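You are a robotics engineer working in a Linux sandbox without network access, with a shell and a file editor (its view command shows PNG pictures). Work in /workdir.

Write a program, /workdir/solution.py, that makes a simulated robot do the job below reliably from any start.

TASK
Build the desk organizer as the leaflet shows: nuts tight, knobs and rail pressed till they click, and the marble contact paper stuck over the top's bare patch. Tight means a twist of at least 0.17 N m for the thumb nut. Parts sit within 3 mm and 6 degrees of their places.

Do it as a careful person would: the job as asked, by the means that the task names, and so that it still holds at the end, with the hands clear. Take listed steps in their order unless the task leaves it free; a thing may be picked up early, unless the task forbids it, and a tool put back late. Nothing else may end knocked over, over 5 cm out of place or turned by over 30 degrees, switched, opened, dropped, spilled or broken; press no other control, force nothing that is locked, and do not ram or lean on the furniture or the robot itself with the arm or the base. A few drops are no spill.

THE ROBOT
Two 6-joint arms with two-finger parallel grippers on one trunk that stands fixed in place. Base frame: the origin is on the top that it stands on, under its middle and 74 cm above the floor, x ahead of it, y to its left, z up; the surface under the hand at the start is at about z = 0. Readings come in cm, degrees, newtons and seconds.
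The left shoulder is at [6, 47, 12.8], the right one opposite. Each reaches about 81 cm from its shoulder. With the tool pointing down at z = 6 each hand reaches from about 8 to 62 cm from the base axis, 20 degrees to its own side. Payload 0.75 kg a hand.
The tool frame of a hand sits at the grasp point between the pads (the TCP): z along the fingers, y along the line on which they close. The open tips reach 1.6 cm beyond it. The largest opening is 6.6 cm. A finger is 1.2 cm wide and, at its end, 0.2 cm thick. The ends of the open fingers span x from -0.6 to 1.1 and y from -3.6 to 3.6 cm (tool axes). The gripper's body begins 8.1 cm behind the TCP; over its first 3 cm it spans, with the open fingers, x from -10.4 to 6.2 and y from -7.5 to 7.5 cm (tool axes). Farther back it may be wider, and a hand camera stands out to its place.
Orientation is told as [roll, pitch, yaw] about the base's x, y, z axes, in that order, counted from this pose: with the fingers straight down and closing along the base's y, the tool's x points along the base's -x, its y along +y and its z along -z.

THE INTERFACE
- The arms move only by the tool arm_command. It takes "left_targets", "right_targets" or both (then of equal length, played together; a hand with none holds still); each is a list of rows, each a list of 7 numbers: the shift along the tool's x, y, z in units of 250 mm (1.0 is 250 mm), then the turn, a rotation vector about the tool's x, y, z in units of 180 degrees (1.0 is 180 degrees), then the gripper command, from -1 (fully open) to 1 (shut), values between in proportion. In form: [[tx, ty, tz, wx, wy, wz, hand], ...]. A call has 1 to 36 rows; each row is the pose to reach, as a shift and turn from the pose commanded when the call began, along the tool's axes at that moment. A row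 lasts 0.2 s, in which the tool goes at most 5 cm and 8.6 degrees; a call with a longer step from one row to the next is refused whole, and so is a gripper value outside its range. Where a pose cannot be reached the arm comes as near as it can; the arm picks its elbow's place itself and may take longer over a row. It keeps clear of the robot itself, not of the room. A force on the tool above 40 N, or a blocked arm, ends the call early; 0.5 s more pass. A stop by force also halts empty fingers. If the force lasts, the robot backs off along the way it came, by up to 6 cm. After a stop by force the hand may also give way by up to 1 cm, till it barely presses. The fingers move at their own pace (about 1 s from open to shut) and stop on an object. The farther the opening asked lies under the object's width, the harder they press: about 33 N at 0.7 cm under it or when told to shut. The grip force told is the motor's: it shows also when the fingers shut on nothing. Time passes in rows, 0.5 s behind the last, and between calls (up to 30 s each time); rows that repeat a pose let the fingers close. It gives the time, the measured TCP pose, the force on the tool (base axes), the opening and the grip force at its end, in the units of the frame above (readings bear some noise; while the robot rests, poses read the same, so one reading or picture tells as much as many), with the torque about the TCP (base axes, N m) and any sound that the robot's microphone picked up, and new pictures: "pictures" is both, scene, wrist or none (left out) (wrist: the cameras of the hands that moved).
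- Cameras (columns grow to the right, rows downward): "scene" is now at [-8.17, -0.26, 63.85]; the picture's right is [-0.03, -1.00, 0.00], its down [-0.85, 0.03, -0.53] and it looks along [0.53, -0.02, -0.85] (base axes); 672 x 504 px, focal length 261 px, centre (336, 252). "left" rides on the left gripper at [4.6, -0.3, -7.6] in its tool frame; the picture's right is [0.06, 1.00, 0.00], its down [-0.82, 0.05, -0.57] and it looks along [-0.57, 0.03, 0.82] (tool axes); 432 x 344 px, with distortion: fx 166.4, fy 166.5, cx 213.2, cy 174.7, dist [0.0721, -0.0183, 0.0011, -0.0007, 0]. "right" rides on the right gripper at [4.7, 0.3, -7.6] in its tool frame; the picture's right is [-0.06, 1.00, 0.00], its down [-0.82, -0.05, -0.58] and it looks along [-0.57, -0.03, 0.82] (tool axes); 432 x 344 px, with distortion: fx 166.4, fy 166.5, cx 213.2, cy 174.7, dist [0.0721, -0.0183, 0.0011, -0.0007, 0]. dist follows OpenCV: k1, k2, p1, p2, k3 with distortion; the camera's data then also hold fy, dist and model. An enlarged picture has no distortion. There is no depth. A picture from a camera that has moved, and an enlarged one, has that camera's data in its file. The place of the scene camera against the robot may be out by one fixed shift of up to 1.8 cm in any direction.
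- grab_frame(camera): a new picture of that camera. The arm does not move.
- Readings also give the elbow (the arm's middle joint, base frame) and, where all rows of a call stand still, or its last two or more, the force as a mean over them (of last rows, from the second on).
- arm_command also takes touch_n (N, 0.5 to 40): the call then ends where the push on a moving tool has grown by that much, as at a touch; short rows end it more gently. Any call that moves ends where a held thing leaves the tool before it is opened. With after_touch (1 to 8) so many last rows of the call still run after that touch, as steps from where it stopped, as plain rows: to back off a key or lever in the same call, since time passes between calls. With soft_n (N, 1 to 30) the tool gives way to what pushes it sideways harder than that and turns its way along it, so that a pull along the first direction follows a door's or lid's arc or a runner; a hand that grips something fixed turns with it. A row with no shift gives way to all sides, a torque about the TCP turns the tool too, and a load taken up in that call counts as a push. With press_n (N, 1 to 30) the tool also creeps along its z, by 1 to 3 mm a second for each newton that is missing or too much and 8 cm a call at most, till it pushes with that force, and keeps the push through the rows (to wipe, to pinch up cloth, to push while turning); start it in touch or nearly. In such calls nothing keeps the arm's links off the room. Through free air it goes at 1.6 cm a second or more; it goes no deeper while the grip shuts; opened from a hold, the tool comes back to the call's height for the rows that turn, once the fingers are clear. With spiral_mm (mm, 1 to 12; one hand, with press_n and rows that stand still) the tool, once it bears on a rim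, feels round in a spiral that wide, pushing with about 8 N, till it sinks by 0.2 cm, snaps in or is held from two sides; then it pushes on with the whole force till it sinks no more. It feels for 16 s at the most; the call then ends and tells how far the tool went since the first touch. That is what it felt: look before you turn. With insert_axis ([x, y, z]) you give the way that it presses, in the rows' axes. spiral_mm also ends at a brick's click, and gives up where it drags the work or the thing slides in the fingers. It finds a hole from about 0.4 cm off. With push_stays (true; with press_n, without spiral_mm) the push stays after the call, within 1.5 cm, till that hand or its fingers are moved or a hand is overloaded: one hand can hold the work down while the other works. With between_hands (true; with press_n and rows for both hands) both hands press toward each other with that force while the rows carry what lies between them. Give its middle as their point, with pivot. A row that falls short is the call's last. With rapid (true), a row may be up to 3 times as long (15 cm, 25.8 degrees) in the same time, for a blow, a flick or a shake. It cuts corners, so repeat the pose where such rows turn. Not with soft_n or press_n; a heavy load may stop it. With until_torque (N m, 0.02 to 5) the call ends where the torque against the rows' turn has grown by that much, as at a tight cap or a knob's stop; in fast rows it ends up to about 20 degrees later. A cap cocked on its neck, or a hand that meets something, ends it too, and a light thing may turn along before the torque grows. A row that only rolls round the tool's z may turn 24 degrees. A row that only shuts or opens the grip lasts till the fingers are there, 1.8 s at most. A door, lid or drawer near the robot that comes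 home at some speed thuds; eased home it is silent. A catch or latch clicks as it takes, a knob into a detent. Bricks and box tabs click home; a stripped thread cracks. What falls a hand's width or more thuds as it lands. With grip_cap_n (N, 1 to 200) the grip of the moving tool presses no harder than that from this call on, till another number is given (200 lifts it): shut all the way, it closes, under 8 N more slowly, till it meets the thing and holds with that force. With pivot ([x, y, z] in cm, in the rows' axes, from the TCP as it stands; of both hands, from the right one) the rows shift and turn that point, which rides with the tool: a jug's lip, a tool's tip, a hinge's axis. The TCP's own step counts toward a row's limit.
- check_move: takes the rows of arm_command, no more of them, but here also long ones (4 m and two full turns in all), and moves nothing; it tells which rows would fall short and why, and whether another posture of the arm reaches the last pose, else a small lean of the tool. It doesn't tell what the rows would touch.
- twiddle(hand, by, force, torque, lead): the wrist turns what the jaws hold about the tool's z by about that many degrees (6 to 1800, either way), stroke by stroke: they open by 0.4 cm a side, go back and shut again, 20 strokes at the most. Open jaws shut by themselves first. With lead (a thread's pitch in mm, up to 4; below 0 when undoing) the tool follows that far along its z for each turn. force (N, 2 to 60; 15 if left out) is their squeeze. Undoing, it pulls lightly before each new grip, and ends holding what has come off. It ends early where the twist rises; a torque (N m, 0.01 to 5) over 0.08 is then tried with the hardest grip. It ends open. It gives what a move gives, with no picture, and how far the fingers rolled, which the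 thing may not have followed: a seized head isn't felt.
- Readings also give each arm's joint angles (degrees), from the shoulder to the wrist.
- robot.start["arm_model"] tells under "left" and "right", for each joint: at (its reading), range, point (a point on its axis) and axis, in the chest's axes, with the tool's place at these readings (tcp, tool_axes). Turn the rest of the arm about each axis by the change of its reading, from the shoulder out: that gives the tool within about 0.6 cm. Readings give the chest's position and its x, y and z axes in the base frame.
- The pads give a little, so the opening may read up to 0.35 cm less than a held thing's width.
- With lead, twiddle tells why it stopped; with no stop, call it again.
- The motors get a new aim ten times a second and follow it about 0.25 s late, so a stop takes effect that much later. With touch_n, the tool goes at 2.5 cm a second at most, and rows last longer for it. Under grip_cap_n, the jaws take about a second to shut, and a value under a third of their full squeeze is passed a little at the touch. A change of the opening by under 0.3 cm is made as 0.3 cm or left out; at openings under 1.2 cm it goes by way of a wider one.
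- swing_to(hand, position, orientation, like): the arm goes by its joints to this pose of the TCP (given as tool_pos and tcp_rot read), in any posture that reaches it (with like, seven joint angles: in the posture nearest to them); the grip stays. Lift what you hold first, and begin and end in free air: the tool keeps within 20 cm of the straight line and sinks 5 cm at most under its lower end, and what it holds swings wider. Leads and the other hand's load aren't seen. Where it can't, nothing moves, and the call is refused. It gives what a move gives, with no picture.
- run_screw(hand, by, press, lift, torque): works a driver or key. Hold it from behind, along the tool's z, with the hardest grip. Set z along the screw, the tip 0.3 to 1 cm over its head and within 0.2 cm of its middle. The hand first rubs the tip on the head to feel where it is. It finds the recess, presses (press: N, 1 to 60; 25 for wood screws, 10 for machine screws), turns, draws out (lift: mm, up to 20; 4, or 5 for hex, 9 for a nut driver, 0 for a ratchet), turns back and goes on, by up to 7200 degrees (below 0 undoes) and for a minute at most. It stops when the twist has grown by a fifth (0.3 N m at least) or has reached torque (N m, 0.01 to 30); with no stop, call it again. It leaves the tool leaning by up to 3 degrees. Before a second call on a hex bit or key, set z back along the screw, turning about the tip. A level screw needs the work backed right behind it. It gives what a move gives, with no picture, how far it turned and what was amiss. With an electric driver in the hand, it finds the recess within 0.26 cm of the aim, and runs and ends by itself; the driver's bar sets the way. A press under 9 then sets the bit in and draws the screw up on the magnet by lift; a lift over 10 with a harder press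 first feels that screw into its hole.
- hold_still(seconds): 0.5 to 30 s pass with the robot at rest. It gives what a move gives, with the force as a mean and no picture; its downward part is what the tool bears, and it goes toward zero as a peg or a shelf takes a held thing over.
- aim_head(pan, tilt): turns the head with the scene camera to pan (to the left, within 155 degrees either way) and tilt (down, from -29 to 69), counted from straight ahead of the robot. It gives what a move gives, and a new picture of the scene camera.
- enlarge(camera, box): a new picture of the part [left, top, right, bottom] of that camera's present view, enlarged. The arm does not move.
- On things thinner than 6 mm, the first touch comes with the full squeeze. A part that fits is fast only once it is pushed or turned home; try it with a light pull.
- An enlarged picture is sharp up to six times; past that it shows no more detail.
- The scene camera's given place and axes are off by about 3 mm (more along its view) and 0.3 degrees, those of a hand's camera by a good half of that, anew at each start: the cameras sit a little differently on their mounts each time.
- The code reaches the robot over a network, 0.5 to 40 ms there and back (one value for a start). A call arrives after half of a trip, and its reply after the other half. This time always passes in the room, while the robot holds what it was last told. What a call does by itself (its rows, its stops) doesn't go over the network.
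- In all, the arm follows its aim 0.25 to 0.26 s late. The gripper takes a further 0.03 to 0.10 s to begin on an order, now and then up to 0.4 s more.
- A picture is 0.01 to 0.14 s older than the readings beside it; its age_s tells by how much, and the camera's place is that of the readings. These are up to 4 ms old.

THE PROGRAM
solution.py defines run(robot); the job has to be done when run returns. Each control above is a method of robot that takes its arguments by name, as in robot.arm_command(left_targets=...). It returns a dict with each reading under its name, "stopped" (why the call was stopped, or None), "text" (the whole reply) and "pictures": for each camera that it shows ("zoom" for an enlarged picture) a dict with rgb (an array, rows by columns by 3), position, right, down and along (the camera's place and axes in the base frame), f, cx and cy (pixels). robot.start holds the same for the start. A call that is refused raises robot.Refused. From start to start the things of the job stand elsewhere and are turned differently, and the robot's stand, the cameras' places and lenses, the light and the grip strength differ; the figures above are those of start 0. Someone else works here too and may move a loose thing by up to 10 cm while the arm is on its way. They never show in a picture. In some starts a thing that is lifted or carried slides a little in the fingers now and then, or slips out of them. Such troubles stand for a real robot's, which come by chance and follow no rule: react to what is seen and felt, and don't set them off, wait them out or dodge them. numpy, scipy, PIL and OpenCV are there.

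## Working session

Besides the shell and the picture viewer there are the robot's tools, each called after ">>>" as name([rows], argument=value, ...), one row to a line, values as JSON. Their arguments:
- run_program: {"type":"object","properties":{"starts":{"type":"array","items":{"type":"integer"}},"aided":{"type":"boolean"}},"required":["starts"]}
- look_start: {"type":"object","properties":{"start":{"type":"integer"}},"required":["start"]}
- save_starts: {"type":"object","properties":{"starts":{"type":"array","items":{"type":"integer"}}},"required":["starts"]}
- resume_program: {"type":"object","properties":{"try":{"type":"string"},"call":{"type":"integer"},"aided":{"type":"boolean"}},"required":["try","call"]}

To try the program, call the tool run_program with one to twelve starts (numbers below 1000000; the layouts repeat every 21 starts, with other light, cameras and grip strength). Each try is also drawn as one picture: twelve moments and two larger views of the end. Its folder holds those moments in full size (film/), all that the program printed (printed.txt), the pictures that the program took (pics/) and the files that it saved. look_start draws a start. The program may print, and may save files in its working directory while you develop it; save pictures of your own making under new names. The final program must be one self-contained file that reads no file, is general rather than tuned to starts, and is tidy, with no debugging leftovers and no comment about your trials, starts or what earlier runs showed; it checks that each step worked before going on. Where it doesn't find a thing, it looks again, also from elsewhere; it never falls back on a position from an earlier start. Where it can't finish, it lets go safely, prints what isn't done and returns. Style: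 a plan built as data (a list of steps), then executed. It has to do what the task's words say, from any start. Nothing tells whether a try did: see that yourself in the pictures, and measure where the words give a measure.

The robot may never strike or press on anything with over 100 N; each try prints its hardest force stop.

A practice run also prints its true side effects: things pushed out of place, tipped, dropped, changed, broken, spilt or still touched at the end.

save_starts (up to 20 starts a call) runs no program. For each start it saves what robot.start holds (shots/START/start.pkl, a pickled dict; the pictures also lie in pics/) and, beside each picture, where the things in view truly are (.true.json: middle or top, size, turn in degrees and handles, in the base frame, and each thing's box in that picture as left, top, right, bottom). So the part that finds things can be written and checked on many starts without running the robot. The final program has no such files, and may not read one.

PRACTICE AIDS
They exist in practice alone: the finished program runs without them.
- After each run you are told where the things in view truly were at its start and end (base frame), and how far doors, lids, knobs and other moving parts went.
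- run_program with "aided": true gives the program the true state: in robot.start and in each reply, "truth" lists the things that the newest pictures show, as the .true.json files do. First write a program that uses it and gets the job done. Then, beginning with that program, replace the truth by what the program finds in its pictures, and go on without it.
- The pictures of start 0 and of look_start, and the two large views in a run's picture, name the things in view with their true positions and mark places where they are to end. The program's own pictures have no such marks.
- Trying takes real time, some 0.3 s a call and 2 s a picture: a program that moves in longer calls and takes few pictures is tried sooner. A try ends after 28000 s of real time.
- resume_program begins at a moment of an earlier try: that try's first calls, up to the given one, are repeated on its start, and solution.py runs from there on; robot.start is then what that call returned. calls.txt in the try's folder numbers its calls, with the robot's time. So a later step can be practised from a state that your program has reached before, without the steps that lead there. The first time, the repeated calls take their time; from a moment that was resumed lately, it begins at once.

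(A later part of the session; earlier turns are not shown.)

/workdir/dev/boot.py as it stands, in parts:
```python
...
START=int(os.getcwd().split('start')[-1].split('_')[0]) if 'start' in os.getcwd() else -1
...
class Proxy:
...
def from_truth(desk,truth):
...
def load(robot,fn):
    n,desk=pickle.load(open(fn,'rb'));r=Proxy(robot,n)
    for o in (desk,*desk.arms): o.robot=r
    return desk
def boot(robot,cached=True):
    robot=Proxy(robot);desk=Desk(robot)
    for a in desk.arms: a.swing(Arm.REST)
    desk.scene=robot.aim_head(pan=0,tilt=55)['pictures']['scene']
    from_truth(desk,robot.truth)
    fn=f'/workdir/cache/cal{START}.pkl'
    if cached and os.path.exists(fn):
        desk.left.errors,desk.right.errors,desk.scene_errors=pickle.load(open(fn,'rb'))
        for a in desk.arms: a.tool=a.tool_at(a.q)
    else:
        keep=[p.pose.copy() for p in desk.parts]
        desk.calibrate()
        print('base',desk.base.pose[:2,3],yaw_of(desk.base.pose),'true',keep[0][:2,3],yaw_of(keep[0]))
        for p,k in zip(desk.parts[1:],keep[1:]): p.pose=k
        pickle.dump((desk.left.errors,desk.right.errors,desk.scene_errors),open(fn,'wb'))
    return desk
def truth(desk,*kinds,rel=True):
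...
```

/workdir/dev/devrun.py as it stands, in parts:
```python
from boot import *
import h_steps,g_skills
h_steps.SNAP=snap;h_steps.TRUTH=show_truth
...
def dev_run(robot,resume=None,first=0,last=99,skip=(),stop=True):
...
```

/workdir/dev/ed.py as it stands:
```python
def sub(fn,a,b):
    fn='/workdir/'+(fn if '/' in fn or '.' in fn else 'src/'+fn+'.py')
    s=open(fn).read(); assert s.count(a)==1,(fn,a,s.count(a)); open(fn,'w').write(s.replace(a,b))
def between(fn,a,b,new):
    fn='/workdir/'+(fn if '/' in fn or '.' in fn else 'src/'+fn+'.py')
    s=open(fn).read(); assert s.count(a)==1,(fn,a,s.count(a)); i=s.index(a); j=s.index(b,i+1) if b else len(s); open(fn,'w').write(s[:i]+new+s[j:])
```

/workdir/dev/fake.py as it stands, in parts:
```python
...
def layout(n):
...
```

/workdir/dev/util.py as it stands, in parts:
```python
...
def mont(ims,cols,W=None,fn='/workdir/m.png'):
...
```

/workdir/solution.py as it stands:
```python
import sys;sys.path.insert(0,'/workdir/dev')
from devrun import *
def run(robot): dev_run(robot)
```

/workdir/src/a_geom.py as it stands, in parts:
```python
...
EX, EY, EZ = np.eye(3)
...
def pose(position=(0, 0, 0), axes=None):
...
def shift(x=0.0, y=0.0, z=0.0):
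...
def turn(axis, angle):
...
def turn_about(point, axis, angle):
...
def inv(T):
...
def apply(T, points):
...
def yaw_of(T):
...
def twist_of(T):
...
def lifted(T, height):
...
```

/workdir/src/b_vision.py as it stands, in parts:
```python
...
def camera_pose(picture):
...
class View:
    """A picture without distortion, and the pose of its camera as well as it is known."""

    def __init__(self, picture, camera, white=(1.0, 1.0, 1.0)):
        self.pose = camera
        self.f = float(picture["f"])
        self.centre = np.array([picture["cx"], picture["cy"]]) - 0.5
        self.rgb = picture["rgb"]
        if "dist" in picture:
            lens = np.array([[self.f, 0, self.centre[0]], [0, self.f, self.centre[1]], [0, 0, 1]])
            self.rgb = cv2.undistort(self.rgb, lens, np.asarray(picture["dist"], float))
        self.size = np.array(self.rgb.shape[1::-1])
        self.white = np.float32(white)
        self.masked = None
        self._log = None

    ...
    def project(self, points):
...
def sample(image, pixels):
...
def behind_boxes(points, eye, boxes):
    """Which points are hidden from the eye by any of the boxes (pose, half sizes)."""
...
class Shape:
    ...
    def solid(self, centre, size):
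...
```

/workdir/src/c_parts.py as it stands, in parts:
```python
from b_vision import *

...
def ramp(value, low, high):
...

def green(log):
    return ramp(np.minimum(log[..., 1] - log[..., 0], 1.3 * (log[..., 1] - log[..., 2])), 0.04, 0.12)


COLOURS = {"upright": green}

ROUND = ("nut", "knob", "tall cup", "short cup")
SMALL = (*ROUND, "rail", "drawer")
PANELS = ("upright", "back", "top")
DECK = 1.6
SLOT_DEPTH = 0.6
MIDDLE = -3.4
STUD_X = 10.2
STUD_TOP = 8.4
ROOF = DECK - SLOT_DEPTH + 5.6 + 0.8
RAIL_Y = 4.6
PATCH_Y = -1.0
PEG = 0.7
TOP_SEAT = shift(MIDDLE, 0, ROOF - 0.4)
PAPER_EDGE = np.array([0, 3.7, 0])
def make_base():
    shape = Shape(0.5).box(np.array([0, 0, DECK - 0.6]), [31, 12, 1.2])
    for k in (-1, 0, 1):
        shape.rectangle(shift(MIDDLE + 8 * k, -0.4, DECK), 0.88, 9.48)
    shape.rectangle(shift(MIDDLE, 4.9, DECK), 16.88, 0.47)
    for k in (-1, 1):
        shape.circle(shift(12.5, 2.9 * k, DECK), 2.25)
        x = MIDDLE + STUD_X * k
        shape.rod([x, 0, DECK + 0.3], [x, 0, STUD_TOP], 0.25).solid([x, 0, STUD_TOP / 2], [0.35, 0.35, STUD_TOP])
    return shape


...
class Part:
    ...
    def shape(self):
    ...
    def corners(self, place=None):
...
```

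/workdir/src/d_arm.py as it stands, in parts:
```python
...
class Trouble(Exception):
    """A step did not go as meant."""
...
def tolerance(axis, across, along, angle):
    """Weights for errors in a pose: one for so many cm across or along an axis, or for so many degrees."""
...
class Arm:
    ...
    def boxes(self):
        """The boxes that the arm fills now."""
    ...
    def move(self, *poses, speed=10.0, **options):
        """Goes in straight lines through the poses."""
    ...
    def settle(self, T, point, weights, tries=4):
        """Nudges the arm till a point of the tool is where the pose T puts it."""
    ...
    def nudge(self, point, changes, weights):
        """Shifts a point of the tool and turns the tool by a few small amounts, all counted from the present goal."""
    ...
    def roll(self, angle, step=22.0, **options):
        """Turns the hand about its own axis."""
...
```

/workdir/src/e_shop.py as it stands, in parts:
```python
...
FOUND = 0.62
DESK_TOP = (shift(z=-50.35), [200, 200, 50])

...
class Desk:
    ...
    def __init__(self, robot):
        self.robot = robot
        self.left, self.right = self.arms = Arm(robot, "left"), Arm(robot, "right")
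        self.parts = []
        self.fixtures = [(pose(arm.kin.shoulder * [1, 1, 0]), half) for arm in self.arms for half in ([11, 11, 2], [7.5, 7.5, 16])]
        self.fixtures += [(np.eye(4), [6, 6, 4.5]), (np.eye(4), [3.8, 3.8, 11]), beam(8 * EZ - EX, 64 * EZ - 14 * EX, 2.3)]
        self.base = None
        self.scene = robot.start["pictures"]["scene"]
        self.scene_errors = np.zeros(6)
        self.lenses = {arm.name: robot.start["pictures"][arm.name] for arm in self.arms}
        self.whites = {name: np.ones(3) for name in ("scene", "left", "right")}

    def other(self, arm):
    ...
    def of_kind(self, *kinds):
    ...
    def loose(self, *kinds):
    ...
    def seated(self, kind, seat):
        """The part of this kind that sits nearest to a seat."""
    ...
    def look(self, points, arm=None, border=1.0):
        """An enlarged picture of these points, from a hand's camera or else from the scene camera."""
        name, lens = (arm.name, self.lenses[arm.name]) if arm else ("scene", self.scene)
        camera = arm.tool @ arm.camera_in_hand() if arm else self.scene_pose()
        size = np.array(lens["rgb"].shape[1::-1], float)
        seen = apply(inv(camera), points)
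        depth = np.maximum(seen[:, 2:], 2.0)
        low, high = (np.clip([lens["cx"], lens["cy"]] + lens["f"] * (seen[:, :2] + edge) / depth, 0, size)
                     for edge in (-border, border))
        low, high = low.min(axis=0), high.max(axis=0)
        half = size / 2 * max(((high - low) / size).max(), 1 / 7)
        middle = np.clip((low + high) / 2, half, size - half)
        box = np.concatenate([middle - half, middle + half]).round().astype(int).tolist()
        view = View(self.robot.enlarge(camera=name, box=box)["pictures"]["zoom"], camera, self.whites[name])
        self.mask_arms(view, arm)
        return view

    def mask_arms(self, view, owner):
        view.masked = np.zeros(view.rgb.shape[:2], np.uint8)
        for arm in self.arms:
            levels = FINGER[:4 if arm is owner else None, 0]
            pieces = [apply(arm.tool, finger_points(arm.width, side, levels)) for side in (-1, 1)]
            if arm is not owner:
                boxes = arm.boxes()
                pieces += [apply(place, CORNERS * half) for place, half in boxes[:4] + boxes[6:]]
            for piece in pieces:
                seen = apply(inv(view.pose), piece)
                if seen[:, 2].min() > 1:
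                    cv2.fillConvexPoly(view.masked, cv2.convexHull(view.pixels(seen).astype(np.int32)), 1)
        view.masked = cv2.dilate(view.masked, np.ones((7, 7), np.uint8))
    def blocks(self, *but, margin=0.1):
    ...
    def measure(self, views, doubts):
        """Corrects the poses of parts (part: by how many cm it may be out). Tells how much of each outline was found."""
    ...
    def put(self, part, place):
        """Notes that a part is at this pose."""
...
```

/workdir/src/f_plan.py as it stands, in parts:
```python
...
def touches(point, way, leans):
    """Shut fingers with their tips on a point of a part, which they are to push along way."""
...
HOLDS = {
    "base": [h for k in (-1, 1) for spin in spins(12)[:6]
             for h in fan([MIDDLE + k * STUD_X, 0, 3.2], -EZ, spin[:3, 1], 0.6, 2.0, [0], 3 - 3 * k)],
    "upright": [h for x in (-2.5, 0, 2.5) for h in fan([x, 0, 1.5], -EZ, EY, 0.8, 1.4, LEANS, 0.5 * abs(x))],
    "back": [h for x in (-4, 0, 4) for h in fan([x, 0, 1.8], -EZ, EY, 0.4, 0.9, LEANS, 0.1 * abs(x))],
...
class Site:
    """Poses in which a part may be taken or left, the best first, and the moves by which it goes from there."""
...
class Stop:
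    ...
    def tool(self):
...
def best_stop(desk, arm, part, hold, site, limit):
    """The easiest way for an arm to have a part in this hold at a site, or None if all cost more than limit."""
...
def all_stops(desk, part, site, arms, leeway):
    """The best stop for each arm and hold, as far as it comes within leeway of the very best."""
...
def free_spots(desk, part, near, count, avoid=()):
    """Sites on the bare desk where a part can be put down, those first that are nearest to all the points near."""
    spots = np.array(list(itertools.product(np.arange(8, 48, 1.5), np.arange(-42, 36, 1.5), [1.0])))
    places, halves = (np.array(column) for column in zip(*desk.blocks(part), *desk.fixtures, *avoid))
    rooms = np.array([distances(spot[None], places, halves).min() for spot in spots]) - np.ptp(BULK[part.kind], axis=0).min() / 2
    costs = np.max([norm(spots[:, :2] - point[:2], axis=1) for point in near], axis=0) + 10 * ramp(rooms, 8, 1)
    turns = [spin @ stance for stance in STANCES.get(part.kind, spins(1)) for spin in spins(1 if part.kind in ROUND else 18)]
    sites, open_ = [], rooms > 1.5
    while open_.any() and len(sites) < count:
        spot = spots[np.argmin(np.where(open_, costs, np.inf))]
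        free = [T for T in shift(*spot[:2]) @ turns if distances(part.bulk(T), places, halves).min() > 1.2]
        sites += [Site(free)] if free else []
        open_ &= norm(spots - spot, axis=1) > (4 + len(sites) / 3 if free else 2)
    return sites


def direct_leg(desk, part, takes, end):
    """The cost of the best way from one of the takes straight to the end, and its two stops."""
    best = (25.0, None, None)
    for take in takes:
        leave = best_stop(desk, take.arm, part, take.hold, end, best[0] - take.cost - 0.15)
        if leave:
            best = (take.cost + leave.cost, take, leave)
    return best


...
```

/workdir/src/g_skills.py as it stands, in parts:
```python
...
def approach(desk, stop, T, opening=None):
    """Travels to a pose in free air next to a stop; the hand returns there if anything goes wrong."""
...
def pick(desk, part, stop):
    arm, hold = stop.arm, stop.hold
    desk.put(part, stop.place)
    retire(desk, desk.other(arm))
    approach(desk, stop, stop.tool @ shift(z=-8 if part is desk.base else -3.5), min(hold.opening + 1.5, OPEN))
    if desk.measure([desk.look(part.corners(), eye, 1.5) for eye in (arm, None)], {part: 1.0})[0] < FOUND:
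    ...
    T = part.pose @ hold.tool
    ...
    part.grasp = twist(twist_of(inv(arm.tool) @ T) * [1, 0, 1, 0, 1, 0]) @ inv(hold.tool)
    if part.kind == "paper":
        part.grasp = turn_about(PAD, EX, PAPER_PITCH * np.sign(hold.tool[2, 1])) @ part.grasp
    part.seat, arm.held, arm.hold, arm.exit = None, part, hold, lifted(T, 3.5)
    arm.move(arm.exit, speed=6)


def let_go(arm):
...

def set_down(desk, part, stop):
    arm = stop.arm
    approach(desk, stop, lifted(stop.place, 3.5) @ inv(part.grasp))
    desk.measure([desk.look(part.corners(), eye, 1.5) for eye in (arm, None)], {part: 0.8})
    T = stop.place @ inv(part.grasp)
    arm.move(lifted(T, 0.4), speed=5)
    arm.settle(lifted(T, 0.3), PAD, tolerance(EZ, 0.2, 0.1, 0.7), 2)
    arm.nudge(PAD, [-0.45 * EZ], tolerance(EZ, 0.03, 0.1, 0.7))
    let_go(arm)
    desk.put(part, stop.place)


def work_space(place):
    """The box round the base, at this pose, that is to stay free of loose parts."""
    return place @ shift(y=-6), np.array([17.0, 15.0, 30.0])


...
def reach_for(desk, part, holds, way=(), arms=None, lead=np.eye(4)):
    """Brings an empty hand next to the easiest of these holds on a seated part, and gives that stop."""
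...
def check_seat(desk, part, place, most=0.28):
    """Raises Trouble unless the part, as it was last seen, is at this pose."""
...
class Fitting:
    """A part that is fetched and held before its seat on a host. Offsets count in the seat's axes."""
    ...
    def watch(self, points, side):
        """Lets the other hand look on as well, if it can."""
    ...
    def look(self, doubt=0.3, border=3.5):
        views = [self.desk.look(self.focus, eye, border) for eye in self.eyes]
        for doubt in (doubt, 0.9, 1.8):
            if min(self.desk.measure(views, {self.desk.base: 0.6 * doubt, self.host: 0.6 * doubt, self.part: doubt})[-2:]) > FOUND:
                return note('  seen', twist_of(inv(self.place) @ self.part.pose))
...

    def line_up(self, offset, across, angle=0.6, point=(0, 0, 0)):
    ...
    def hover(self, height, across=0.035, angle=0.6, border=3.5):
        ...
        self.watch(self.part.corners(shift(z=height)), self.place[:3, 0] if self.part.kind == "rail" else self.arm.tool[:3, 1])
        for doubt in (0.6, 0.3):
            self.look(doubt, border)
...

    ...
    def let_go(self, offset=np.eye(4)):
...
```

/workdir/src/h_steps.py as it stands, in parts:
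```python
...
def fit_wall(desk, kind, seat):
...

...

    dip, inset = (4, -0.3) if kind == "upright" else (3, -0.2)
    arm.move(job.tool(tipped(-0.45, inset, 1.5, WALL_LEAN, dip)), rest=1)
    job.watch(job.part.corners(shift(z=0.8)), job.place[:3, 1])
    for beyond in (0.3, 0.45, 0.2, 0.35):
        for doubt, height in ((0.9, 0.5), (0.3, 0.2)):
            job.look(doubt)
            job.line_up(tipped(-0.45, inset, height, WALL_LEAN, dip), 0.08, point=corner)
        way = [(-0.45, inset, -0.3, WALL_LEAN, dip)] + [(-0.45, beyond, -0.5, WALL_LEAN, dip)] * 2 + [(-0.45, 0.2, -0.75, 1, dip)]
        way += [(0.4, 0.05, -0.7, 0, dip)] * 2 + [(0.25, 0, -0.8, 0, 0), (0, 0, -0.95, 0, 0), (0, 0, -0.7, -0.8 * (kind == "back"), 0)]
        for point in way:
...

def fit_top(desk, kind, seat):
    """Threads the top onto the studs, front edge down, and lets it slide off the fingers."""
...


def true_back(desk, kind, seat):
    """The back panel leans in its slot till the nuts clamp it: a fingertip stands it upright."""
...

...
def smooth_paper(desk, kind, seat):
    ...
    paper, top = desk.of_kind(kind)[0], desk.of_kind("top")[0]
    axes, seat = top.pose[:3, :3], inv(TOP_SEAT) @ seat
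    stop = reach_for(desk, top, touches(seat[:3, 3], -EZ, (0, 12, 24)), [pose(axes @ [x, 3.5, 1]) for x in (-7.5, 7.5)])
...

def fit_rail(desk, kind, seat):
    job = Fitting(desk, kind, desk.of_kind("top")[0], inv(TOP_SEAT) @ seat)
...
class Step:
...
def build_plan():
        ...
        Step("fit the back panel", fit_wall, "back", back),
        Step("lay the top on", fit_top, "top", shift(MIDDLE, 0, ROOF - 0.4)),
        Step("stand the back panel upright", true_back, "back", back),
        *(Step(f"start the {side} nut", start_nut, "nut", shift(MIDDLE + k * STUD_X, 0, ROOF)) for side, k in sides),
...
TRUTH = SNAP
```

View /workdir/m.png

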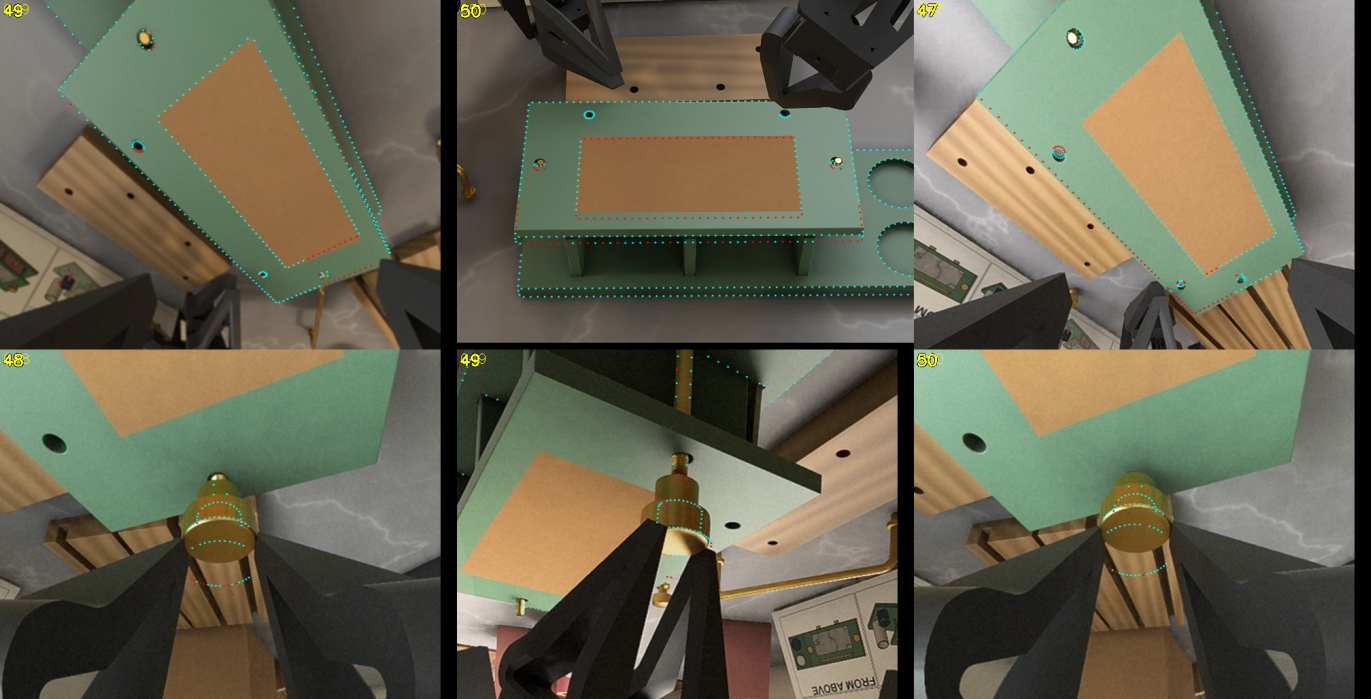

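```bash
cd /workdir/runs/014_start16; ls film; python3 ../../mont.py 3 0.66 $(ls film/*png | tail -7 | head -4) $(ls fits/* | tail -4 | head -2); grep -A14 "base" ../010_start{1,8}/notes.txt | grep -v "fit\|measure" | head -24 | cut -d/ -f2- | sed 's/  */ /g' | cut -c1-150; sed -n 87,95p ../010_start0/solution.py
```

```text
00_0s.png
01_12s.png
02_18s.png
03_31s.png
04_45s.png
05_57s.png
06_69s.png
07_81s.png
08_91s.png
09_105s.png
10_112s.png
11_117s.png
010_start1/notes.txt: gripped base 0.55 [ 0.02 0.02 0.09 -0.07 0.09 0.04] [-0.02 -0.02 0.09 0.13 -0.01 -0.18]
010_start1/notes.txt: TRUE base [22.9 2.6 4.3] yaw -12 tilt 0 [0.0, 8.5]
010_start1/notes.txt: TRUE base [22.7 2.5 4.7] yaw -13 tilt 2 [0.0, 9.4]
010_start1/notes.txt: TRUE base [27.2 -2.3 5.2] yaw -90 tilt 4 [0.0, 10.4]
010_start1/notes.txt: TRUE base [27.3 -2.2 4.2] yaw -90 tilt 0 [0.0, 8.4]
    arm.move(lifted(take.tool,2));show_truth(desk,'base',rel=False)
    arm.move(lifted(leave.tool,2),speed=6);show_truth(desk,'base',rel=False)
    arm.move(leave.tool,speed=4);arm.grip(2.5);arm.held=None;arm.move(lifted(leave.tool,8));show_truth(desk,'base',rel=False)
def top(desk):
    p=desk.of_kind('top')[0];place=desk.base.pose@shift(MIDDLE,0,14)
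    leave=fetch(desk,p,place);arm=leave.arm;eye=desk.other(arm)
    approach(desk,arm,lifted(leave.tool,4),leave.q);show_truth(desk,'top');note(twist_of(inv(desk.base.pose)@p.pose))
    snap(desk,p.corners(),[arm,None],'top')
    arm.move(lifted(leave.tool,8)@turn(EZ,60*-np.sign(arm.q[5])),lifted(leave.tool,8)@turn(EZ,150*-np.sign(arm.q[5])));snap(desk,p.corners(),[None],'under')
```

View /workdir/m.png

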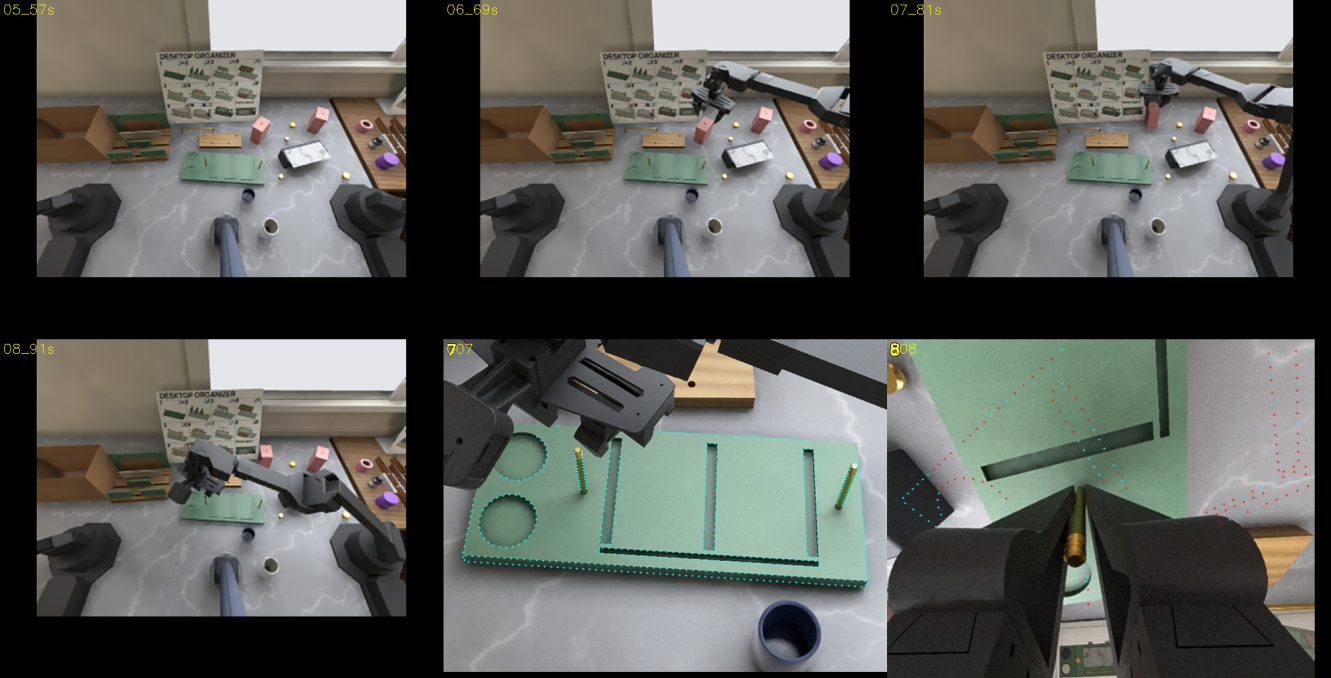

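```bash
cd /workdir; cat > solution.py <<'EOF'
import sys;sys.path.insert(0,'/workdir/dev')
from devrun import *
def run(robot):
    desk=load(robot,f'/workdir/runs/014_start{START}/s0.pkl');b=desk.base
    holds=fan([MIDDLE + STUD_X, 0, 2.8], -EZ, EX, 0.6, 2.0, [0])
    take=all_stops(desk,b,Site([b.pose],holds=holds),desk.arms,0)[0];arm=take.arm
    pick(desk,b,take)
    truth(desk,'base',rel=False)
    for h in (7,12):
        r=arm.move(lifted(take.tool,h),speed=5);truth(desk,'base',rel=False);print(twist_of(inv(lifted(take.tool,h))@arm.tool),arm.width,r[arm.name+'_torque'])
    s=-np.sign(arm.q[5])*arm.kin.sense
    arm.roll(s*100,7.5);truth(desk,'base',rel=False);print(yaw_of(b.pose))
    arm.roll(-s*100,3);truth(desk,'base',rel=False);print(yaw_of(b.pose))
EOF
cd dev; python3 -c "
from fake import *
print([(n,[(round(t['centre'][0]),round(t['centre'][1]),round(t['yaw'])) for t in layout(n) if t['name']=='organizer base'][0]) for n in range(20)])"; cat col.py | head -30; cat ../survey.py | head -30; ls ../pics | head
```

```text
[(0, (32, 1, -87)), (1, (23, 3, -12)), (2, (27, 2, -90)), (3, (32, -2, -88)), (4, (32, -11, -90)), (5, (32, -10, -95)), (6, (32, -6, 94)), (7, (28, -2, -91)), (8, (33, 0, -94)), (9, (25, 4, -106)), (10, (30, 1, -89)), (11, (17, 11, -90)), (12, (34, 4, -90)), (13, (28, 2, -90)), (14, (31, -4, -90)), (15, (26, -4, -90)), (16, (23, 1, 86)), (17, (21, 0, 102)), (18, (23, 6, -129)), (19, (32, 1, -91))]
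import sys,pickle,json;sys.path.insert(0,'src')
from a_geom import *
np.set_printoptions(precision=2,suppress=True,linewidth=200)
rows=[]
for s in range(20):
    d=pickle.load(open(f'shots/{s}/start.pkl','rb'));im=d['pictures']['scene']['rgb']
    T=json.load(open(f'shots/{s}/pics/000_scene.true.json'))['things']
    tab=np.median(im[290:380,200:480].reshape(-1,3),0)
    row=[]
    for nm in ['organizer base','top panel','back panel','little drawer','tall cup','short cup','marble contact paper','thumb nut','drawer knob','brass rail']:
        t=[t for t in T if t['name']==nm and 'box' in t]
        if t:
            l,u,r,b=t[0]['box'];c=im[max(u-3,0):b+3,max(l-3,0):r+3]
        else: c=np.zeros((4,4,3),np.uint8)
        row.append(cv2.resize(c,(64,64),interpolation=cv2.INTER_CUBIC))
    rows.append(np.hstack(row))
    p=d['pictures']
    Tl=pose(d['left_tool_pos'],Rotation.from_euler('xyz',d['left_tcp_rot'],degrees=True).as_matrix())@TOOL_DOWN
    C=inv(Tl)@pose(p['left']['position'],np.array([p['left'][k] for k in('right','down','along')]).T)
    print(s,tab,p['scene']['f'],p['scene']['position'],p['left']['f'],C[:3,3],C[:3,2],d['chest position'],[t['foot_top_z'][0] for t in T if t['name']=='organizer base'])
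cv2.imwrite('m.png',np.hstack([np.vstack(rows[:10]),np.vstack(rows[10:])])[...,::-1])
import json,glob
for s in range(20):
    T={}
    for c in ['scene','left','right']:
        for t in json.load(open(f'shots/{s}/pics/000_{c}.true.json'))['things']:
            T[(t['name'],tuple(t['centre']))]=t
    print('--',s)
    out=[]
    for k,t in T.items():
        out.append(f"{t['name'].split()[-1] if 'panel' not in t['name'] and 'cup' not in t['name'] else t['name'].split()[0]} {t['centre'][0]:.0f},{t['centre'][1]:.0f} y{t.get('yaw',999):.0f}"+(f" t{t['tilt']}" if t.get('tilt') and 'top' not in t['name'] else ''))
    print('; '.join(out))
    print(set((t['name'],tuple(t['size'])) for t in T.values()) if s<3 else '')
```

>>> resume_program(try="014_start16", call=33, aided=true)

```text
start 16: the program ran to its end; ended at 82 s after 17 calls; force stops 0; side effects: org base is still touched; picture: runs/015_start16/film.png
truly, at the start (base frame, cm): organizer base middle [22.9, 0.6, 4.2], turned 86.0 degrees; short upright middle [26.5, 40.6, 3.6], turned -85.0 degrees; short upright middle [27.6, 28.1, 3.6], turned -85.0 degrees; short upright middle [31.6, 34.7, 3.6], turned -85.0 degrees; back panel middle [36.2, 35.1, 3.6], turned -85.0 degrees; top panel middle [40.8, 35.5, 6.6], turned -85.0 degrees; little drawer middle [37.9, -14.6, 4.9], turned -38.0 degrees; little drawer middle [43.5, -40.9, 4.9], turned 155.0 degrees; tall cup middle [0.8, -12.6, 4.5], turned 65.0 degrees; short cup middle [11.1, -7.8, 2.3], turned 89.0 degrees; marble contact paper middle [26.0, -31.0, 6.0], turned -75.0 degrees; thumb nut middle [19.2, -45.5, 1.1], turned -43.0 degrees; thumb nut middle [44.1, -31.1, 1.1], turned 135.0 degrees; drawer knob middle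 [35.8, -26.6, 1.3], turned 156.0 degrees; drawer knob middle [18.6, -20.7, 1.3], turned -148.0 degrees; brass rail middle [40.3, 12.1, 2.1], turned -90.0 degrees
truly, at the end (base frame, cm): organizer base middle [22.9, 0.6, 15.5], turned 87.0 degrees; short upright middle [26.5, 40.6, 3.6], turned -85.0 degrees; short upright middle [27.6, 28.1, 3.6], turned -85.0 degrees; short upright middle [31.6, 34.7, 3.6], turned -85.0 degrees; back panel middle [36.2, 35.1, 3.6], turned -85.0 degrees; top panel middle [40.8, 35.5, 6.6], turned -85.0 degrees; little drawer middle [37.9, -14.6, 4.9], turned -38.0 degrees; little drawer middle [43.5, -40.9, 4.9], turned 155.0 degrees; tall cup middle [0.8, -12.6, 4.5], turned 65.0 degrees; short cup middle [11.1, -7.8, 2.3], turned 89.0 degrees; marble contact paper middle [26.0, -31.0, 6.0], turned -75.0 degrees; thumb nut middle [19.2, -45.5, 1.1], turned -43.0 degrees; thumb nut middle [44.1, -31.1, 1.1], turned 135.0 degrees; drawer knob middle [35.8, -26.6, 1.3], turned 156.0 degrees; drawer knob middle [18.6, -20.7, 1.3], turned -148.0 degrees; brass rail middle [40.3, 12.1, 2.1], turned -90.0 degrees
  TRUE base [22.7  0.9  6.5] yaw 86 tilt 4 [1.3, 11.7]
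  TRUE base [22.7  0.7 10. ] yaw 86 tilt 4 [4.7, 15.2]
[ 0.109  0.221  0.776 -1.38   0.561  0.076] 0.54 [0.43, -0.04, -0.01]
  TRUE base [22.7  0.7 14.8] yaw 86 tilt 4 [9.5, 20.1]
[ 0.074  0.213  0.912 -1.439  0.492  0.097] 0.54 [0.18, -0.05, 0.02]
  TRUE base [17.   9.1 15.4] yaw -12 tilt 3 [10.4, 20.3]
-13.327829784438569
  TRUE base [22.9  0.6 15.5] yaw 87 tilt 3 [10.3, 20.6]
86.22618309669325
```

```bash
cd /workdir/dev; cat > col2.py <<'EOF'
from boot import *
import matplotlib
EOF
python3 -c "import matplotlib" 2>&1 | tail -1; cat > col2.py <<'EOF'
from boot import *
from fake import layout
# chroma of each kind against the table, from the start pictures
def chroma(l): return np.stack([l[...,0]-l[...,1],l[...,1]-l[...,2],l[...,1]],-1)
class R: pass
res={}
for n in range(20):
    r=R();r.start=pickle.load(open(f'/workdir/shots/{n}/start.pkl','rb'));desk=Desk(r);from_truth(desk,layout(n))
    out=[]
    for name in ('scene','left','right'):
        p=r.start['pictures'][name];v=View(p,camera_pose(p))
        pts=np.array(list(itertools.product(np.arange(10,52,1.),np.arange(-40,25,1.),[0])));uv=v.project(pts)
        ok=v.holds(uv,3)&(apply(inv(v.pose),pts)[:,2]>1)&~behind_boxes(pts,v.pose[:3,3],desk.blocks(margin=2)+sum([a.boxes() for a in desk.arms if a.name!=name],[]))
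        w=np.median(sample(v.rgb,uv[ok]),0);v=View(p,camera_pose(p),w/128)
        pts=apply(desk.base.pose,np.array(list(itertools.product(np.arange(-13,14,1.),np.arange(-4,5,1.),[1.6]))));uv=v.project(pts);ok=v.holds(uv,3)&(apply(inv(v.pose),pts)[:,2]>1)
        c=chroma(sample(v.log,uv[ok])-np.log(136)) if ok.any() else np.zeros((1,3))
        c=c[c[:,0]<-.08]
        out.append(f"{w.astype(int)} {np.median(c,0).round(2) if len(c)>10 else ''}")
    print(n,*out)
EOF
python3 col2.py | sed 's/  */ /g'
```

```text
ModuleNotFoundError: No module named 'matplotlib'
0 [155 149 146] [-0.17 0.09 0.04] [109 99 88] [-0.29 0.13 0.27] [142 112 88] [-0.43 -0.01 0.22]
1 [116 115 117] [-0.25 0.15 -0.06] [128 124 118] [-0.3 0.1 -0.01] [96 94 95] [-0.29 0.16 -0.02]
2 [134 124 116] [-0.25 0.14 0. ] [140 136 124] [-0.26 0.14 0.18] [137 138 138] 
3 [82 83 82] [-0.25 0.18 0.02] [104 101 98] [-0.26 0.18 0.06] [111 108 105] [-0.21 0.16 0.11]
4 [121 119 120] [-0.22 0.06 0.08] [129 127 124] [-0.27 0.12 0.15] [125 127 124] [-0.29 0.11 0.14]
5 [135 126 120] [-0.24 0.13 0.01] [113 113 110] [141 133 107] [-0.25 -0.01 0.04]
6 [176 161 152] [-0.18 0.1 0.06] [85 81 77] [144 124 97] [-0.35 -0.02 0.34]
7 [134 132 135] [-0.24 0.08 0.08] [105 106 106] [153 154 166] 
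8 [143 133 129] [-0.2 0.13 -0.02] [139 118 91] [-0.37 -0.02 0.06] [128 123 122] [-0.24 0.22 -0.05]
9 [84 81 77] [-0.24 0.18 -0.05] [110 99 88] [-0.28 0.16 -0. ] [118 116 114] [-0.16 0.17 0.08]
10 [158 147 141] [-0.27 0.22 -0.17] [139 122 89] [-0.32 -0.07 0.29] [133 130 129] [-0.27 0.2 0.21]
11 [88 86 85] [-0.23 0.23 -0.16] [140 136 134] [-0.23 0.19 -0.07] [146 142 142] 
12 [120 114 112] [-0.25 0.17 -0.18] [176 160 154] [-0.27 0.17 -0.09] [69 62 54] [-0.22 0.14 0.12]
13 [159 155 150] [-0.19 0.12 -0.02] [159 140 107] [-0.29 -0.04 0.19] [185 174 173] [-0.32 0.18 0.05]
14 [138 133 129] [-0.21 0.13 0. ] [118 108 83] [-0.32 0. 0.2 ] [111 106 100] 
15 [137 93 71] [-0.23 0.14 0.09] [122 119 94] [-0.26 -0.02 0.09] [87 84 68] [-0.28 0.04 0.12]
16 [166 164 158] [-0.2 0.07 0.02] [136 138 134] [-0.22 0.1 0.07] [150 143 113] [-0.28 -0.04 0.02]
17 [155 157 161] [-0.22 0.14 -0.06] [193 192 188] [-0.25 0.14 -0.04] [205 203 205] [-0.23 0.18 -0.06]
18 [128 122 115] [-0.24 0.2 -0.11] [138 128 112] [-0.24 0.14 -0.02] [119 115 106] [-0.16 0.09 0.21]
19 [175 158 152] [-0.23 0.1 -0.02] [155 156 140] [-0.22 0.01 0.17] [146 124 100] [-0.38 -0.02 0.09]
```

```bash
cd /workdir/dev; cat > col3.py <<'EOF'
from boot import *
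# false-colour chroma pictures of recorded views
def white(desk,v):
    pts=np.array(list(itertools.product(np.arange(5,52,1.),np.arange(-45,25,1.),[0])));uv=v.project(pts)
    ok=v.holds(uv,3)&(apply(inv(v.pose),pts)[:,2]>1)&~behind_boxes(pts,v.pose[:3,3],desk.blocks(margin=1))
    return np.median(sample(v.rgb,uv[ok]),0)/128
ims=[]
for fn,k in [('014_start13/rec/046',0),('014_start13/rec/048',1),('014_start16/rec/002',0),('014_start14/rec/039',0)]:
    desk,views,d=pickle.load(open(f'/workdir/runs/{fn}.pkl','rb'));v=views[k];v.white=np.float32(white(desk,v));l=v.log
    ims.append(v.rgb[...,::-1])
    for c in (l[...,0]-l[...,1],l[...,1]-l[...,2]):
        q=np.clip(np.floor(c/.1),-1,10).astype(int)+1
        pal=np.uint8([[0,0,0],[70,70,70],[140,0,0],[255,100,0],[255,255,0],[0,160,0],[0,255,0],[0,255,255],[0,140,255],[0,0,255],[255,0,255],[255,255,255]])
        im=pal[q];im[:20]=pal[np.arange(im.shape[1])*12//im.shape[1]];ims.append(im)
mont(ims,6,224)
EOF
ls ../runs/014_start14/rec | tr '\n' ' ' | tail -c 70; python3 col3.py
```

```text
3.pkl 035.pkl 037.pkl 039.pkl 041.pkl 043.pkl 045.pkl 047.pkl 049.pkl 
```

View /workdir/m.png

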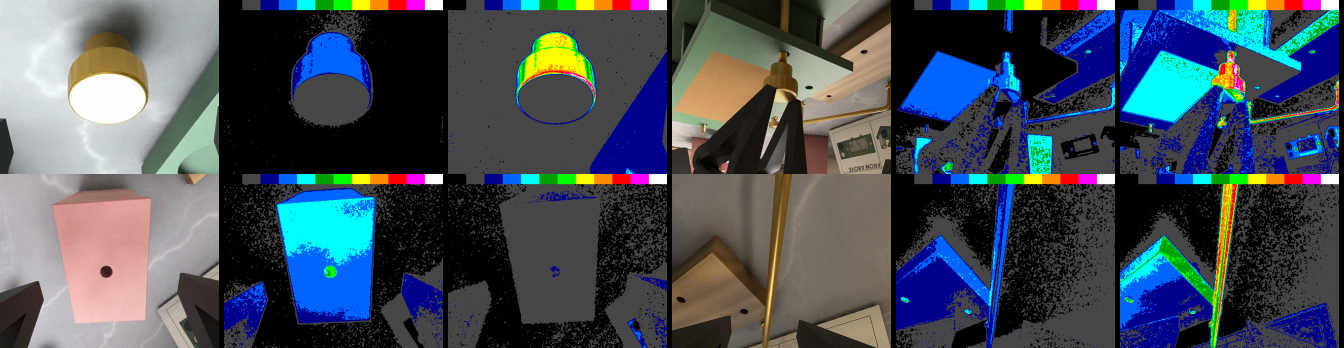

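```bash
cd /workdir/dev; cat > /tmp/e.py <<'EOF'
from ed import *
between('c_parts','def green(log)','ROUND = ','''def green(log):
    return ramp(log[..., 1] - log[..., 0], 0.05, 0.13) * ramp(log[..., 1] - log[..., 2], -0.07, 0.0)


def pink(log):
    return ramp(log[..., 0] - 2 * log[..., 1] + log[..., 2], 0.08, 0.16) * ramp(log[..., 0] - log[..., 1], 0.08, 0.16)


def yellow(log):
    return ramp(2 * log[..., 1] - log[..., 0] - log[..., 2], 0.1, 0.25) * ramp(log[..., 0] - log[..., 1], -0.04, 0.06)


def brass(log):
    return np.maximum(yellow(log), 0.8 * ramp(log[..., 1], np.log(215), np.log(240)))


COLOURS = {"upright": green, "drawer": pink, "nut": brass, "knob": brass, "rail": brass}

''')
sub('c_parts','''        shape.rod([x, 0, DECK + 0.3], [x, 0, STUD_TOP], 0.25).solid([x, 0, STUD_TOP / 2], [0.35, 0.35, STUD_TOP])
''','''        for low, high in itertools.pairwise([DECK + 0.3, *np.linspace(ROOF, STUD_TOP - 0.2, 5)]):
            shape.rod([x, 0, low], [x, 0, high], 0.26)
        shape.solid([x, 0, STUD_TOP / 2], [0.35, 0.35, STUD_TOP])
''')
sub('e_shop','''        self.whites = {name: np.ones(3) for name in ("scene", "left", "right")}''','''        self.greys = {"scene": [], "left": [], "right": []}''')
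sub('e_shop','''camera, self.whites[name])
        self.mask_arms(view, arm)
        return view
''','''camera)
        self.mask_arms(view, arm)
        self.balance(view, self.greys[name])
        return view

    def balance(self, view, greys):
        """Takes the colour of the bare desk, in the first pictures of a camera, for white."""
        if len(greys) < 7:
            spots = SPOTS[~behind_boxes(SPOTS, view.pose[:3, 3], self.blocks(margin=1))]
            pixels = view.project(spots)[view.holds(view.project(spots), 3)]
            if len(pixels) > 40:
                grey = np.median(sample(view.rgb, pixels), axis=0) + 1
                greys.append(grey / grey[1])
        view.white = np.float32(np.median(greys or [np.ones(3)], axis=0))
''')
sub('e_shop','''DESK_TOP = ''','''SPOTS = np.array(list(itertools.product(np.arange(8, 48, 1.5), np.arange(-42, 36, 1.5), [0.0])))
DESK_TOP = ''')
sub('b_vision','camera, white=(1.0, 1.0, 1.0)):','camera):')
sub('b_vision','np.float32(white)','np.ones(3, np.float32)')
sub('f_plan','''    spots = np.array(list(itertools.product(np.arange(8, 48, 1.5), np.arange(-42, 36, 1.5), [1.0])))
''','''    spots = SPOTS + EZ
''')
between('f_plan','    "base": [h for k','    "upright"','''    "base": fan([MIDDLE + STUD_X, 0, 2.8], -EZ, EX, 0.6, 2.0, [0]),
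''')
sub('f_plan','''    for take in takes:
        leave = best_stop(desk, take.arm''','''    for take in takes:
        leave = take.hold in end.holds and best_stop(desk, take.arm''')
sub('g_skills','''    if part.kind == "paper":
        part.grasp = turn_about(PAD, EX, PAPER_PITCH * np.sign(hold.tool[2, 1])) @ part.grasp
    part.seat, arm.held, arm.hold, arm.exit = None, part, hold, lifted(T, 3.5)''','''    droop = {"paper": PAPER_PITCH * np.sign(hold.tool[2, 1]), "base": -2.6 * hold.tool[1, 0]}.get(part.kind, 0)
    part.grasp = turn_about(PAD, EX, droop) @ part.grasp
    part.seat, arm.held, arm.hold, arm.exit = None, part, hold, lifted(T, 7 if part is desk.base else 3.5)''')
between('g_skills','def set_down(','def work_space','''def set_down(desk, part, stop):
    arm = stop.arm
    approach(desk, stop, lifted(stop.tool, 7 if part is desk.base else 4))
    if desk.measure([desk.look(part.corners(), eye, 1.5) for eye in (arm, None)], {part: 1.3})[0] < FOUND:
        raise Trouble(f"the {part.kind} is not in the hand")
    T = stop.place @ inv(part.grasp)
    arm.settle(lifted(T, 2), PAD, tolerance(EZ, 0.5, 0.5, 2), 2)
    arm.settle(lifted(T, 0.3), PAD, tolerance(EZ, 0.2, 0.1, 0.7), 3)
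    arm.nudge(PAD, [-0.45 * EZ], tolerance(EZ, 0.03, 0.1, 0.7))
    let_go(arm)
    desk.put(part, stop.place)


''')
sub('g_skills','for doubt in (doubt, 0.9, 1.8):','for doubt in (doubt, 1.0, 2.0):')
sub('g_skills','''{self.desk.base: 0.6 * doubt, self.host: 0.6 * doubt, self.part: doubt})''','''{**dict.fromkeys([*frames, self.host], 0.5 * doubt), self.part: doubt})''')
sub('g_skills','''        for doubt in (doubt, 1.0, 2.0):''','''        frames = [part for part in self.desk.of_kind("base", "top") if part not in (self.host, self.part, *self.desk.loose("top"))]
        for doubt in (doubt, 1.0, 2.0):''')
sub('g_skills','for doubt in (0.6, 0.3):','for doubt in (1.3, 0.3):')
sub('h_steps','''    dip, inset = (4, -0.3) if kind == "upright" else (3, -0.2)''','''    dip, inset = 4, -0.3 if kind == "upright" else -0.2''')
sub('h_steps','((0.9, 0.5), (0.3, 0.2))','((1.3, 0.5), (0.3, 0.2))')
sub('h_steps','''[(-0.45, 0.2, -0.75, 1, dip)]
        way += [(0.4, 0.05, -0.7, 0, dip)] * 2 + [(0.25, 0, -0.8, 0, 0), (0, 0, -0.95, 0, 0), (0, 0, -0.7, -0.8 * (kind == "back"), 0)]''',
'''[(-0.45, 0.15, -0.6, 1, dip)]
        way += [(slide, 0, -0.5, 0, dip), (slide, 0, -0.6, 0, 2), (0.6 * slide, 0, -0.8, 0, 0), (0.1, 0, -0.95, 0, 0)]
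        way += [(0.1, 0, -0.7, -0.8 * (kind == "back"), 0)]''')
sub('h_steps','''    for beyond in (0.3, 0.45, 0.2, 0.35):
''','''    for beyond in (0.3, 0.45, 0.2, 0.35):
        slide = beyond + (0.2 if kind == "upright" else 0.6)
''')
between('h_steps','def fit_top(','def true_back','''def dab(desk, top, spots, depth=0.4):
    """Presses the shut fingertips on these spots of the top, one after the other."""
    middle = np.append(np.mean(spots, axis=0), 0.4)
    moves = [pose(top.pose[:3, :3] @ (np.append(spot, 0.4) - middle)) for spot in spots]
    stop = reach_for(desk, top, touches(middle, -EZ, (0, 12, 24)), [lifted(move, 1) for move in (moves[0], moves[-1])])
    desk.measure([desk.look(top.corners(), eye) for eye in (stop.arm, None)], {desk.base: 0.6, top: 0.6})
    stop.arm.move(*(lifted(move @ top.pose @ stop.hold.tool, height) for move in moves
                    for height in (0.6, 0.6, -depth, -depth, 0.6)), stop.arm.exit, speed=9, rest=1)
    return [desk.look(top.corners(), eye) for eye in (stop.arm, None)]


def fit_top(desk, kind, seat):
    """Threads the top onto the studs, front edge down, and lets it slide off the fingers."""
    job = Fitting(desk, kind, desk.base, seat)
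    job.arm.move(job.tool(shift(z=3.0) @ turn(EX, 8)), rest=1)
    job.watch(job.part.corners(shift(z=1.1)), EZ)
    job.eyes = [job.helper, None] if job.helper in job.eyes else [None]
    for doubt in (1.3, 0.3):
        job.look(doubt)
        job.line_up(shift(z=2.1) @ turn(EX, 8), 0.05, 0.3)
    job.arm.move(job.tool(shift(z=1.45) @ turn(EX, 8)), job.tool(shift(z=1.15) @ turn(EX, 10)), speed=2)
    job.let_go(shift(z=0.4))


def seat_top(desk, kind, seat):
    top = desk.seated(kind, seat)
    TRUTH(desk, kind)
    views = dab(desk, top, [(0, 2), (-5, 0), (5, 0)], 0.5 + (top.seat - seat)[2, 3])
    desk.put(top, desk.base.pose @ seat)
    if desk.measure(views, {desk.base: 0.4, top: 0.4})[1] < FOUND:
        raise Trouble("the top does not lie on the studs")
    check_seat(desk, top, desk.base.pose @ seat)


''')
between('h_steps','''    axes, seat = top.pose[:3, :3], inv''','def fit_rail','''    spots = [(x, PATCH_Y + y) for x in (0, 1.7, 3.4, 5.1, 6.8, -1.7, -3.4, -5.1, -6.8) for y in (3, 1, -1, -3)]
    desk.measure(dab(desk, top, spots), {desk.base: 0.4, top: 0.4, paper: 0.6})
    check_seat(desk, paper, top.pose @ inv(TOP_SEAT) @ seat)


''')
sub('h_steps','''        Step("lay the top on", fit_top, "top", shift(MIDDLE, 0, ROOF - 0.4)),
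        Step("stand the back panel upright", true_back, "back", back),''','''        Step("lay the top on", fit_top, "top", TOP_SEAT),
        Step("press the top down", seat_top, "top", TOP_SEAT),''')
sub('h_steps','[lifted(move, 1) for move in (moves[0], moves[-1])]','[lifted(move, 1) for move in moves[::3]]')
sub('dev/boot.py','''r=Proxy(robot,n)
''','''r=Proxy(robot,n)
    if not hasattr(desk,'greys'): desk.greys={'scene':[],'left':[],'right':[]}
    for a in desk.arms:
        if a.hold is not None:
            for hs in HOLDS.values():
                for h in hs:
                    if np.allclose(h.tool,a.hold.tool) and h.width==a.hold.width: a.hold=h
''')
sub('dev/boot.py','''    from_truth(desk,robot.truth)
''','''    if not os.path.exists(f'/workdir/cache/tiles{START}.pkl'):
        tiles=[desk.look(np.array([[x+a,y+b,z] for a in (0,dx) for b in (0,dy) for z in (0,5)])) for x,dx,ys,dy in ((-5,38,(-50,-22,6),32),(28,42,(-62,-28,6),42)) for y in ys]
        for o in (desk,*desk.arms): o.robot=None
        pickle.dump((desk,tiles,robot.truth),open(f'/workdir/cache/tiles{START}.pkl','wb'))
        for o in (desk,*desk.arms): o.robot=robot
    from_truth(desk,robot.truth)
''')
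EOF
PYTHONPATH=. python3 /tmp/e.py; python3 fake.py 16 1; cd ..; cat > solution.py <<'EOF'
import sys;sys.path.insert(0,'/workdir/dev')
from devrun import *
def run(robot):
    k={0:6,13:7}[START]
    dev_run(robot,f'/workdir/runs/014_start{START}/s{k}.pkl',7)
EOF
```

```text
16 <23,1,86:14> <23,1,-90:57> <22,-4,-75:63> <21,-5,-60:17> <30,1,-45:9> baseR5 PARK:drawer [7s] nut*R5 papeR8 drawR13 PARK:tall cup drawR9 PARK:short cup drawR5 [7s] (R4) (R5) sim 731 cpu 30
1 <23,3,-12:8> <30,3,-90:10> <29,2,-75:11> <26,1,-60:11> <24,-2,-45:10> baseR4 PARK:knob nut*R4 nut*R4 papeR4 draw*R4 draw*R4 sim 711 cpu 27
```

>>> resume_program(try="014_start0", call=172, aided=true)

```text
start 0: the program ran to its end; ended at 292 s after 63 calls; force stops 0; side effects: none; picture: runs/016_start0/film.png
truly, at the start (base frame, cm): organizer base middle [32.0, 0.7, 4.2], turned -87.0 degrees; short upright middle [27.4, 40.1, 3.6], turned -81.0 degrees; short upright middle [29.4, 27.7, 3.6], turned -81.0 degrees; short upright middle [32.9, 34.6, 3.6], turned -81.0 degrees; back panel middle [37.5, 35.4, 3.6], turned -81.0 degrees; top panel middle [42.0, 36.1, 6.6], turned -81.0 degrees; little drawer middle [48.3, -28.7, 4.9], turned 103.0 degrees; little drawer middle [32.0, -45.2, 4.9], turned -179.0 degrees; tall cup middle [16.0, -27.1, 4.5], turned -104.0 degrees; short cup middle [8.9, -7.8, 2.3], turned -84.0 degrees; marble contact paper middle [35.8, -26.8, 6.0], turned -98.0 degrees; thumb nut middle [22.2, -8.1, 1.1], turned 173.0 degrees; thumb nut middle [63.0, -26.9, 1.1], turned 103.0 degrees; drawer knob middle [53.0, 30.0, 1.3], turned 25.0 degrees; drawer knob middle [19.3, 10.4, 1.3], turned 72.0 degrees; brass rail middle [49.3, -5.3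, 2.1], turned 46.0 degrees
truly, at the end (base frame, cm): organizer base middle [32.4, 0.6, 4.2], turned -87.0 degrees; short upright middle [32.2, -4.0, 3.8], turned -177.0 degrees; short upright middle [31.4, 12.0, 3.8], turned -177.0 degrees; short upright middle [31.8, 4.0, 3.8], turned 3.0 degrees; back panel middle [37.1, 4.3, 3.8], turned -87.0 degrees; top panel middle [32.3, 4.1, 7.0], turned -87.0 degrees; little drawer middle [48.3, -28.7, 4.9], turned 103.0 degrees; little drawer middle [32.0, -45.2, 4.9], turned -179.0 degrees; tall cup middle [16.0, -27.1, 4.5], turned -104.0 degrees; short cup middle [8.9, -7.8, 2.3], turned -84.0 degrees; marble contact paper middle [35.8, -26.8, 6.0], turned -98.0 degrees; thumb nut middle [31.8, 14.2, 8.7], turned -74.0 degrees; thumb nut middle [63.0, -26.9, 1.1], turned 103.0 degrees; drawer knob middle [53.0, 30.0, 1.3], turned 25.0 degrees; drawer knob middle [19.3, 10.4, 1.3], turned 72.0 degrees; brass rail middle [49.3, -5.3, 2.1], turned 46.0 degrees
7 start the left nut FAILED Trouble('the nut or its seat is not to be seen') call 233
```

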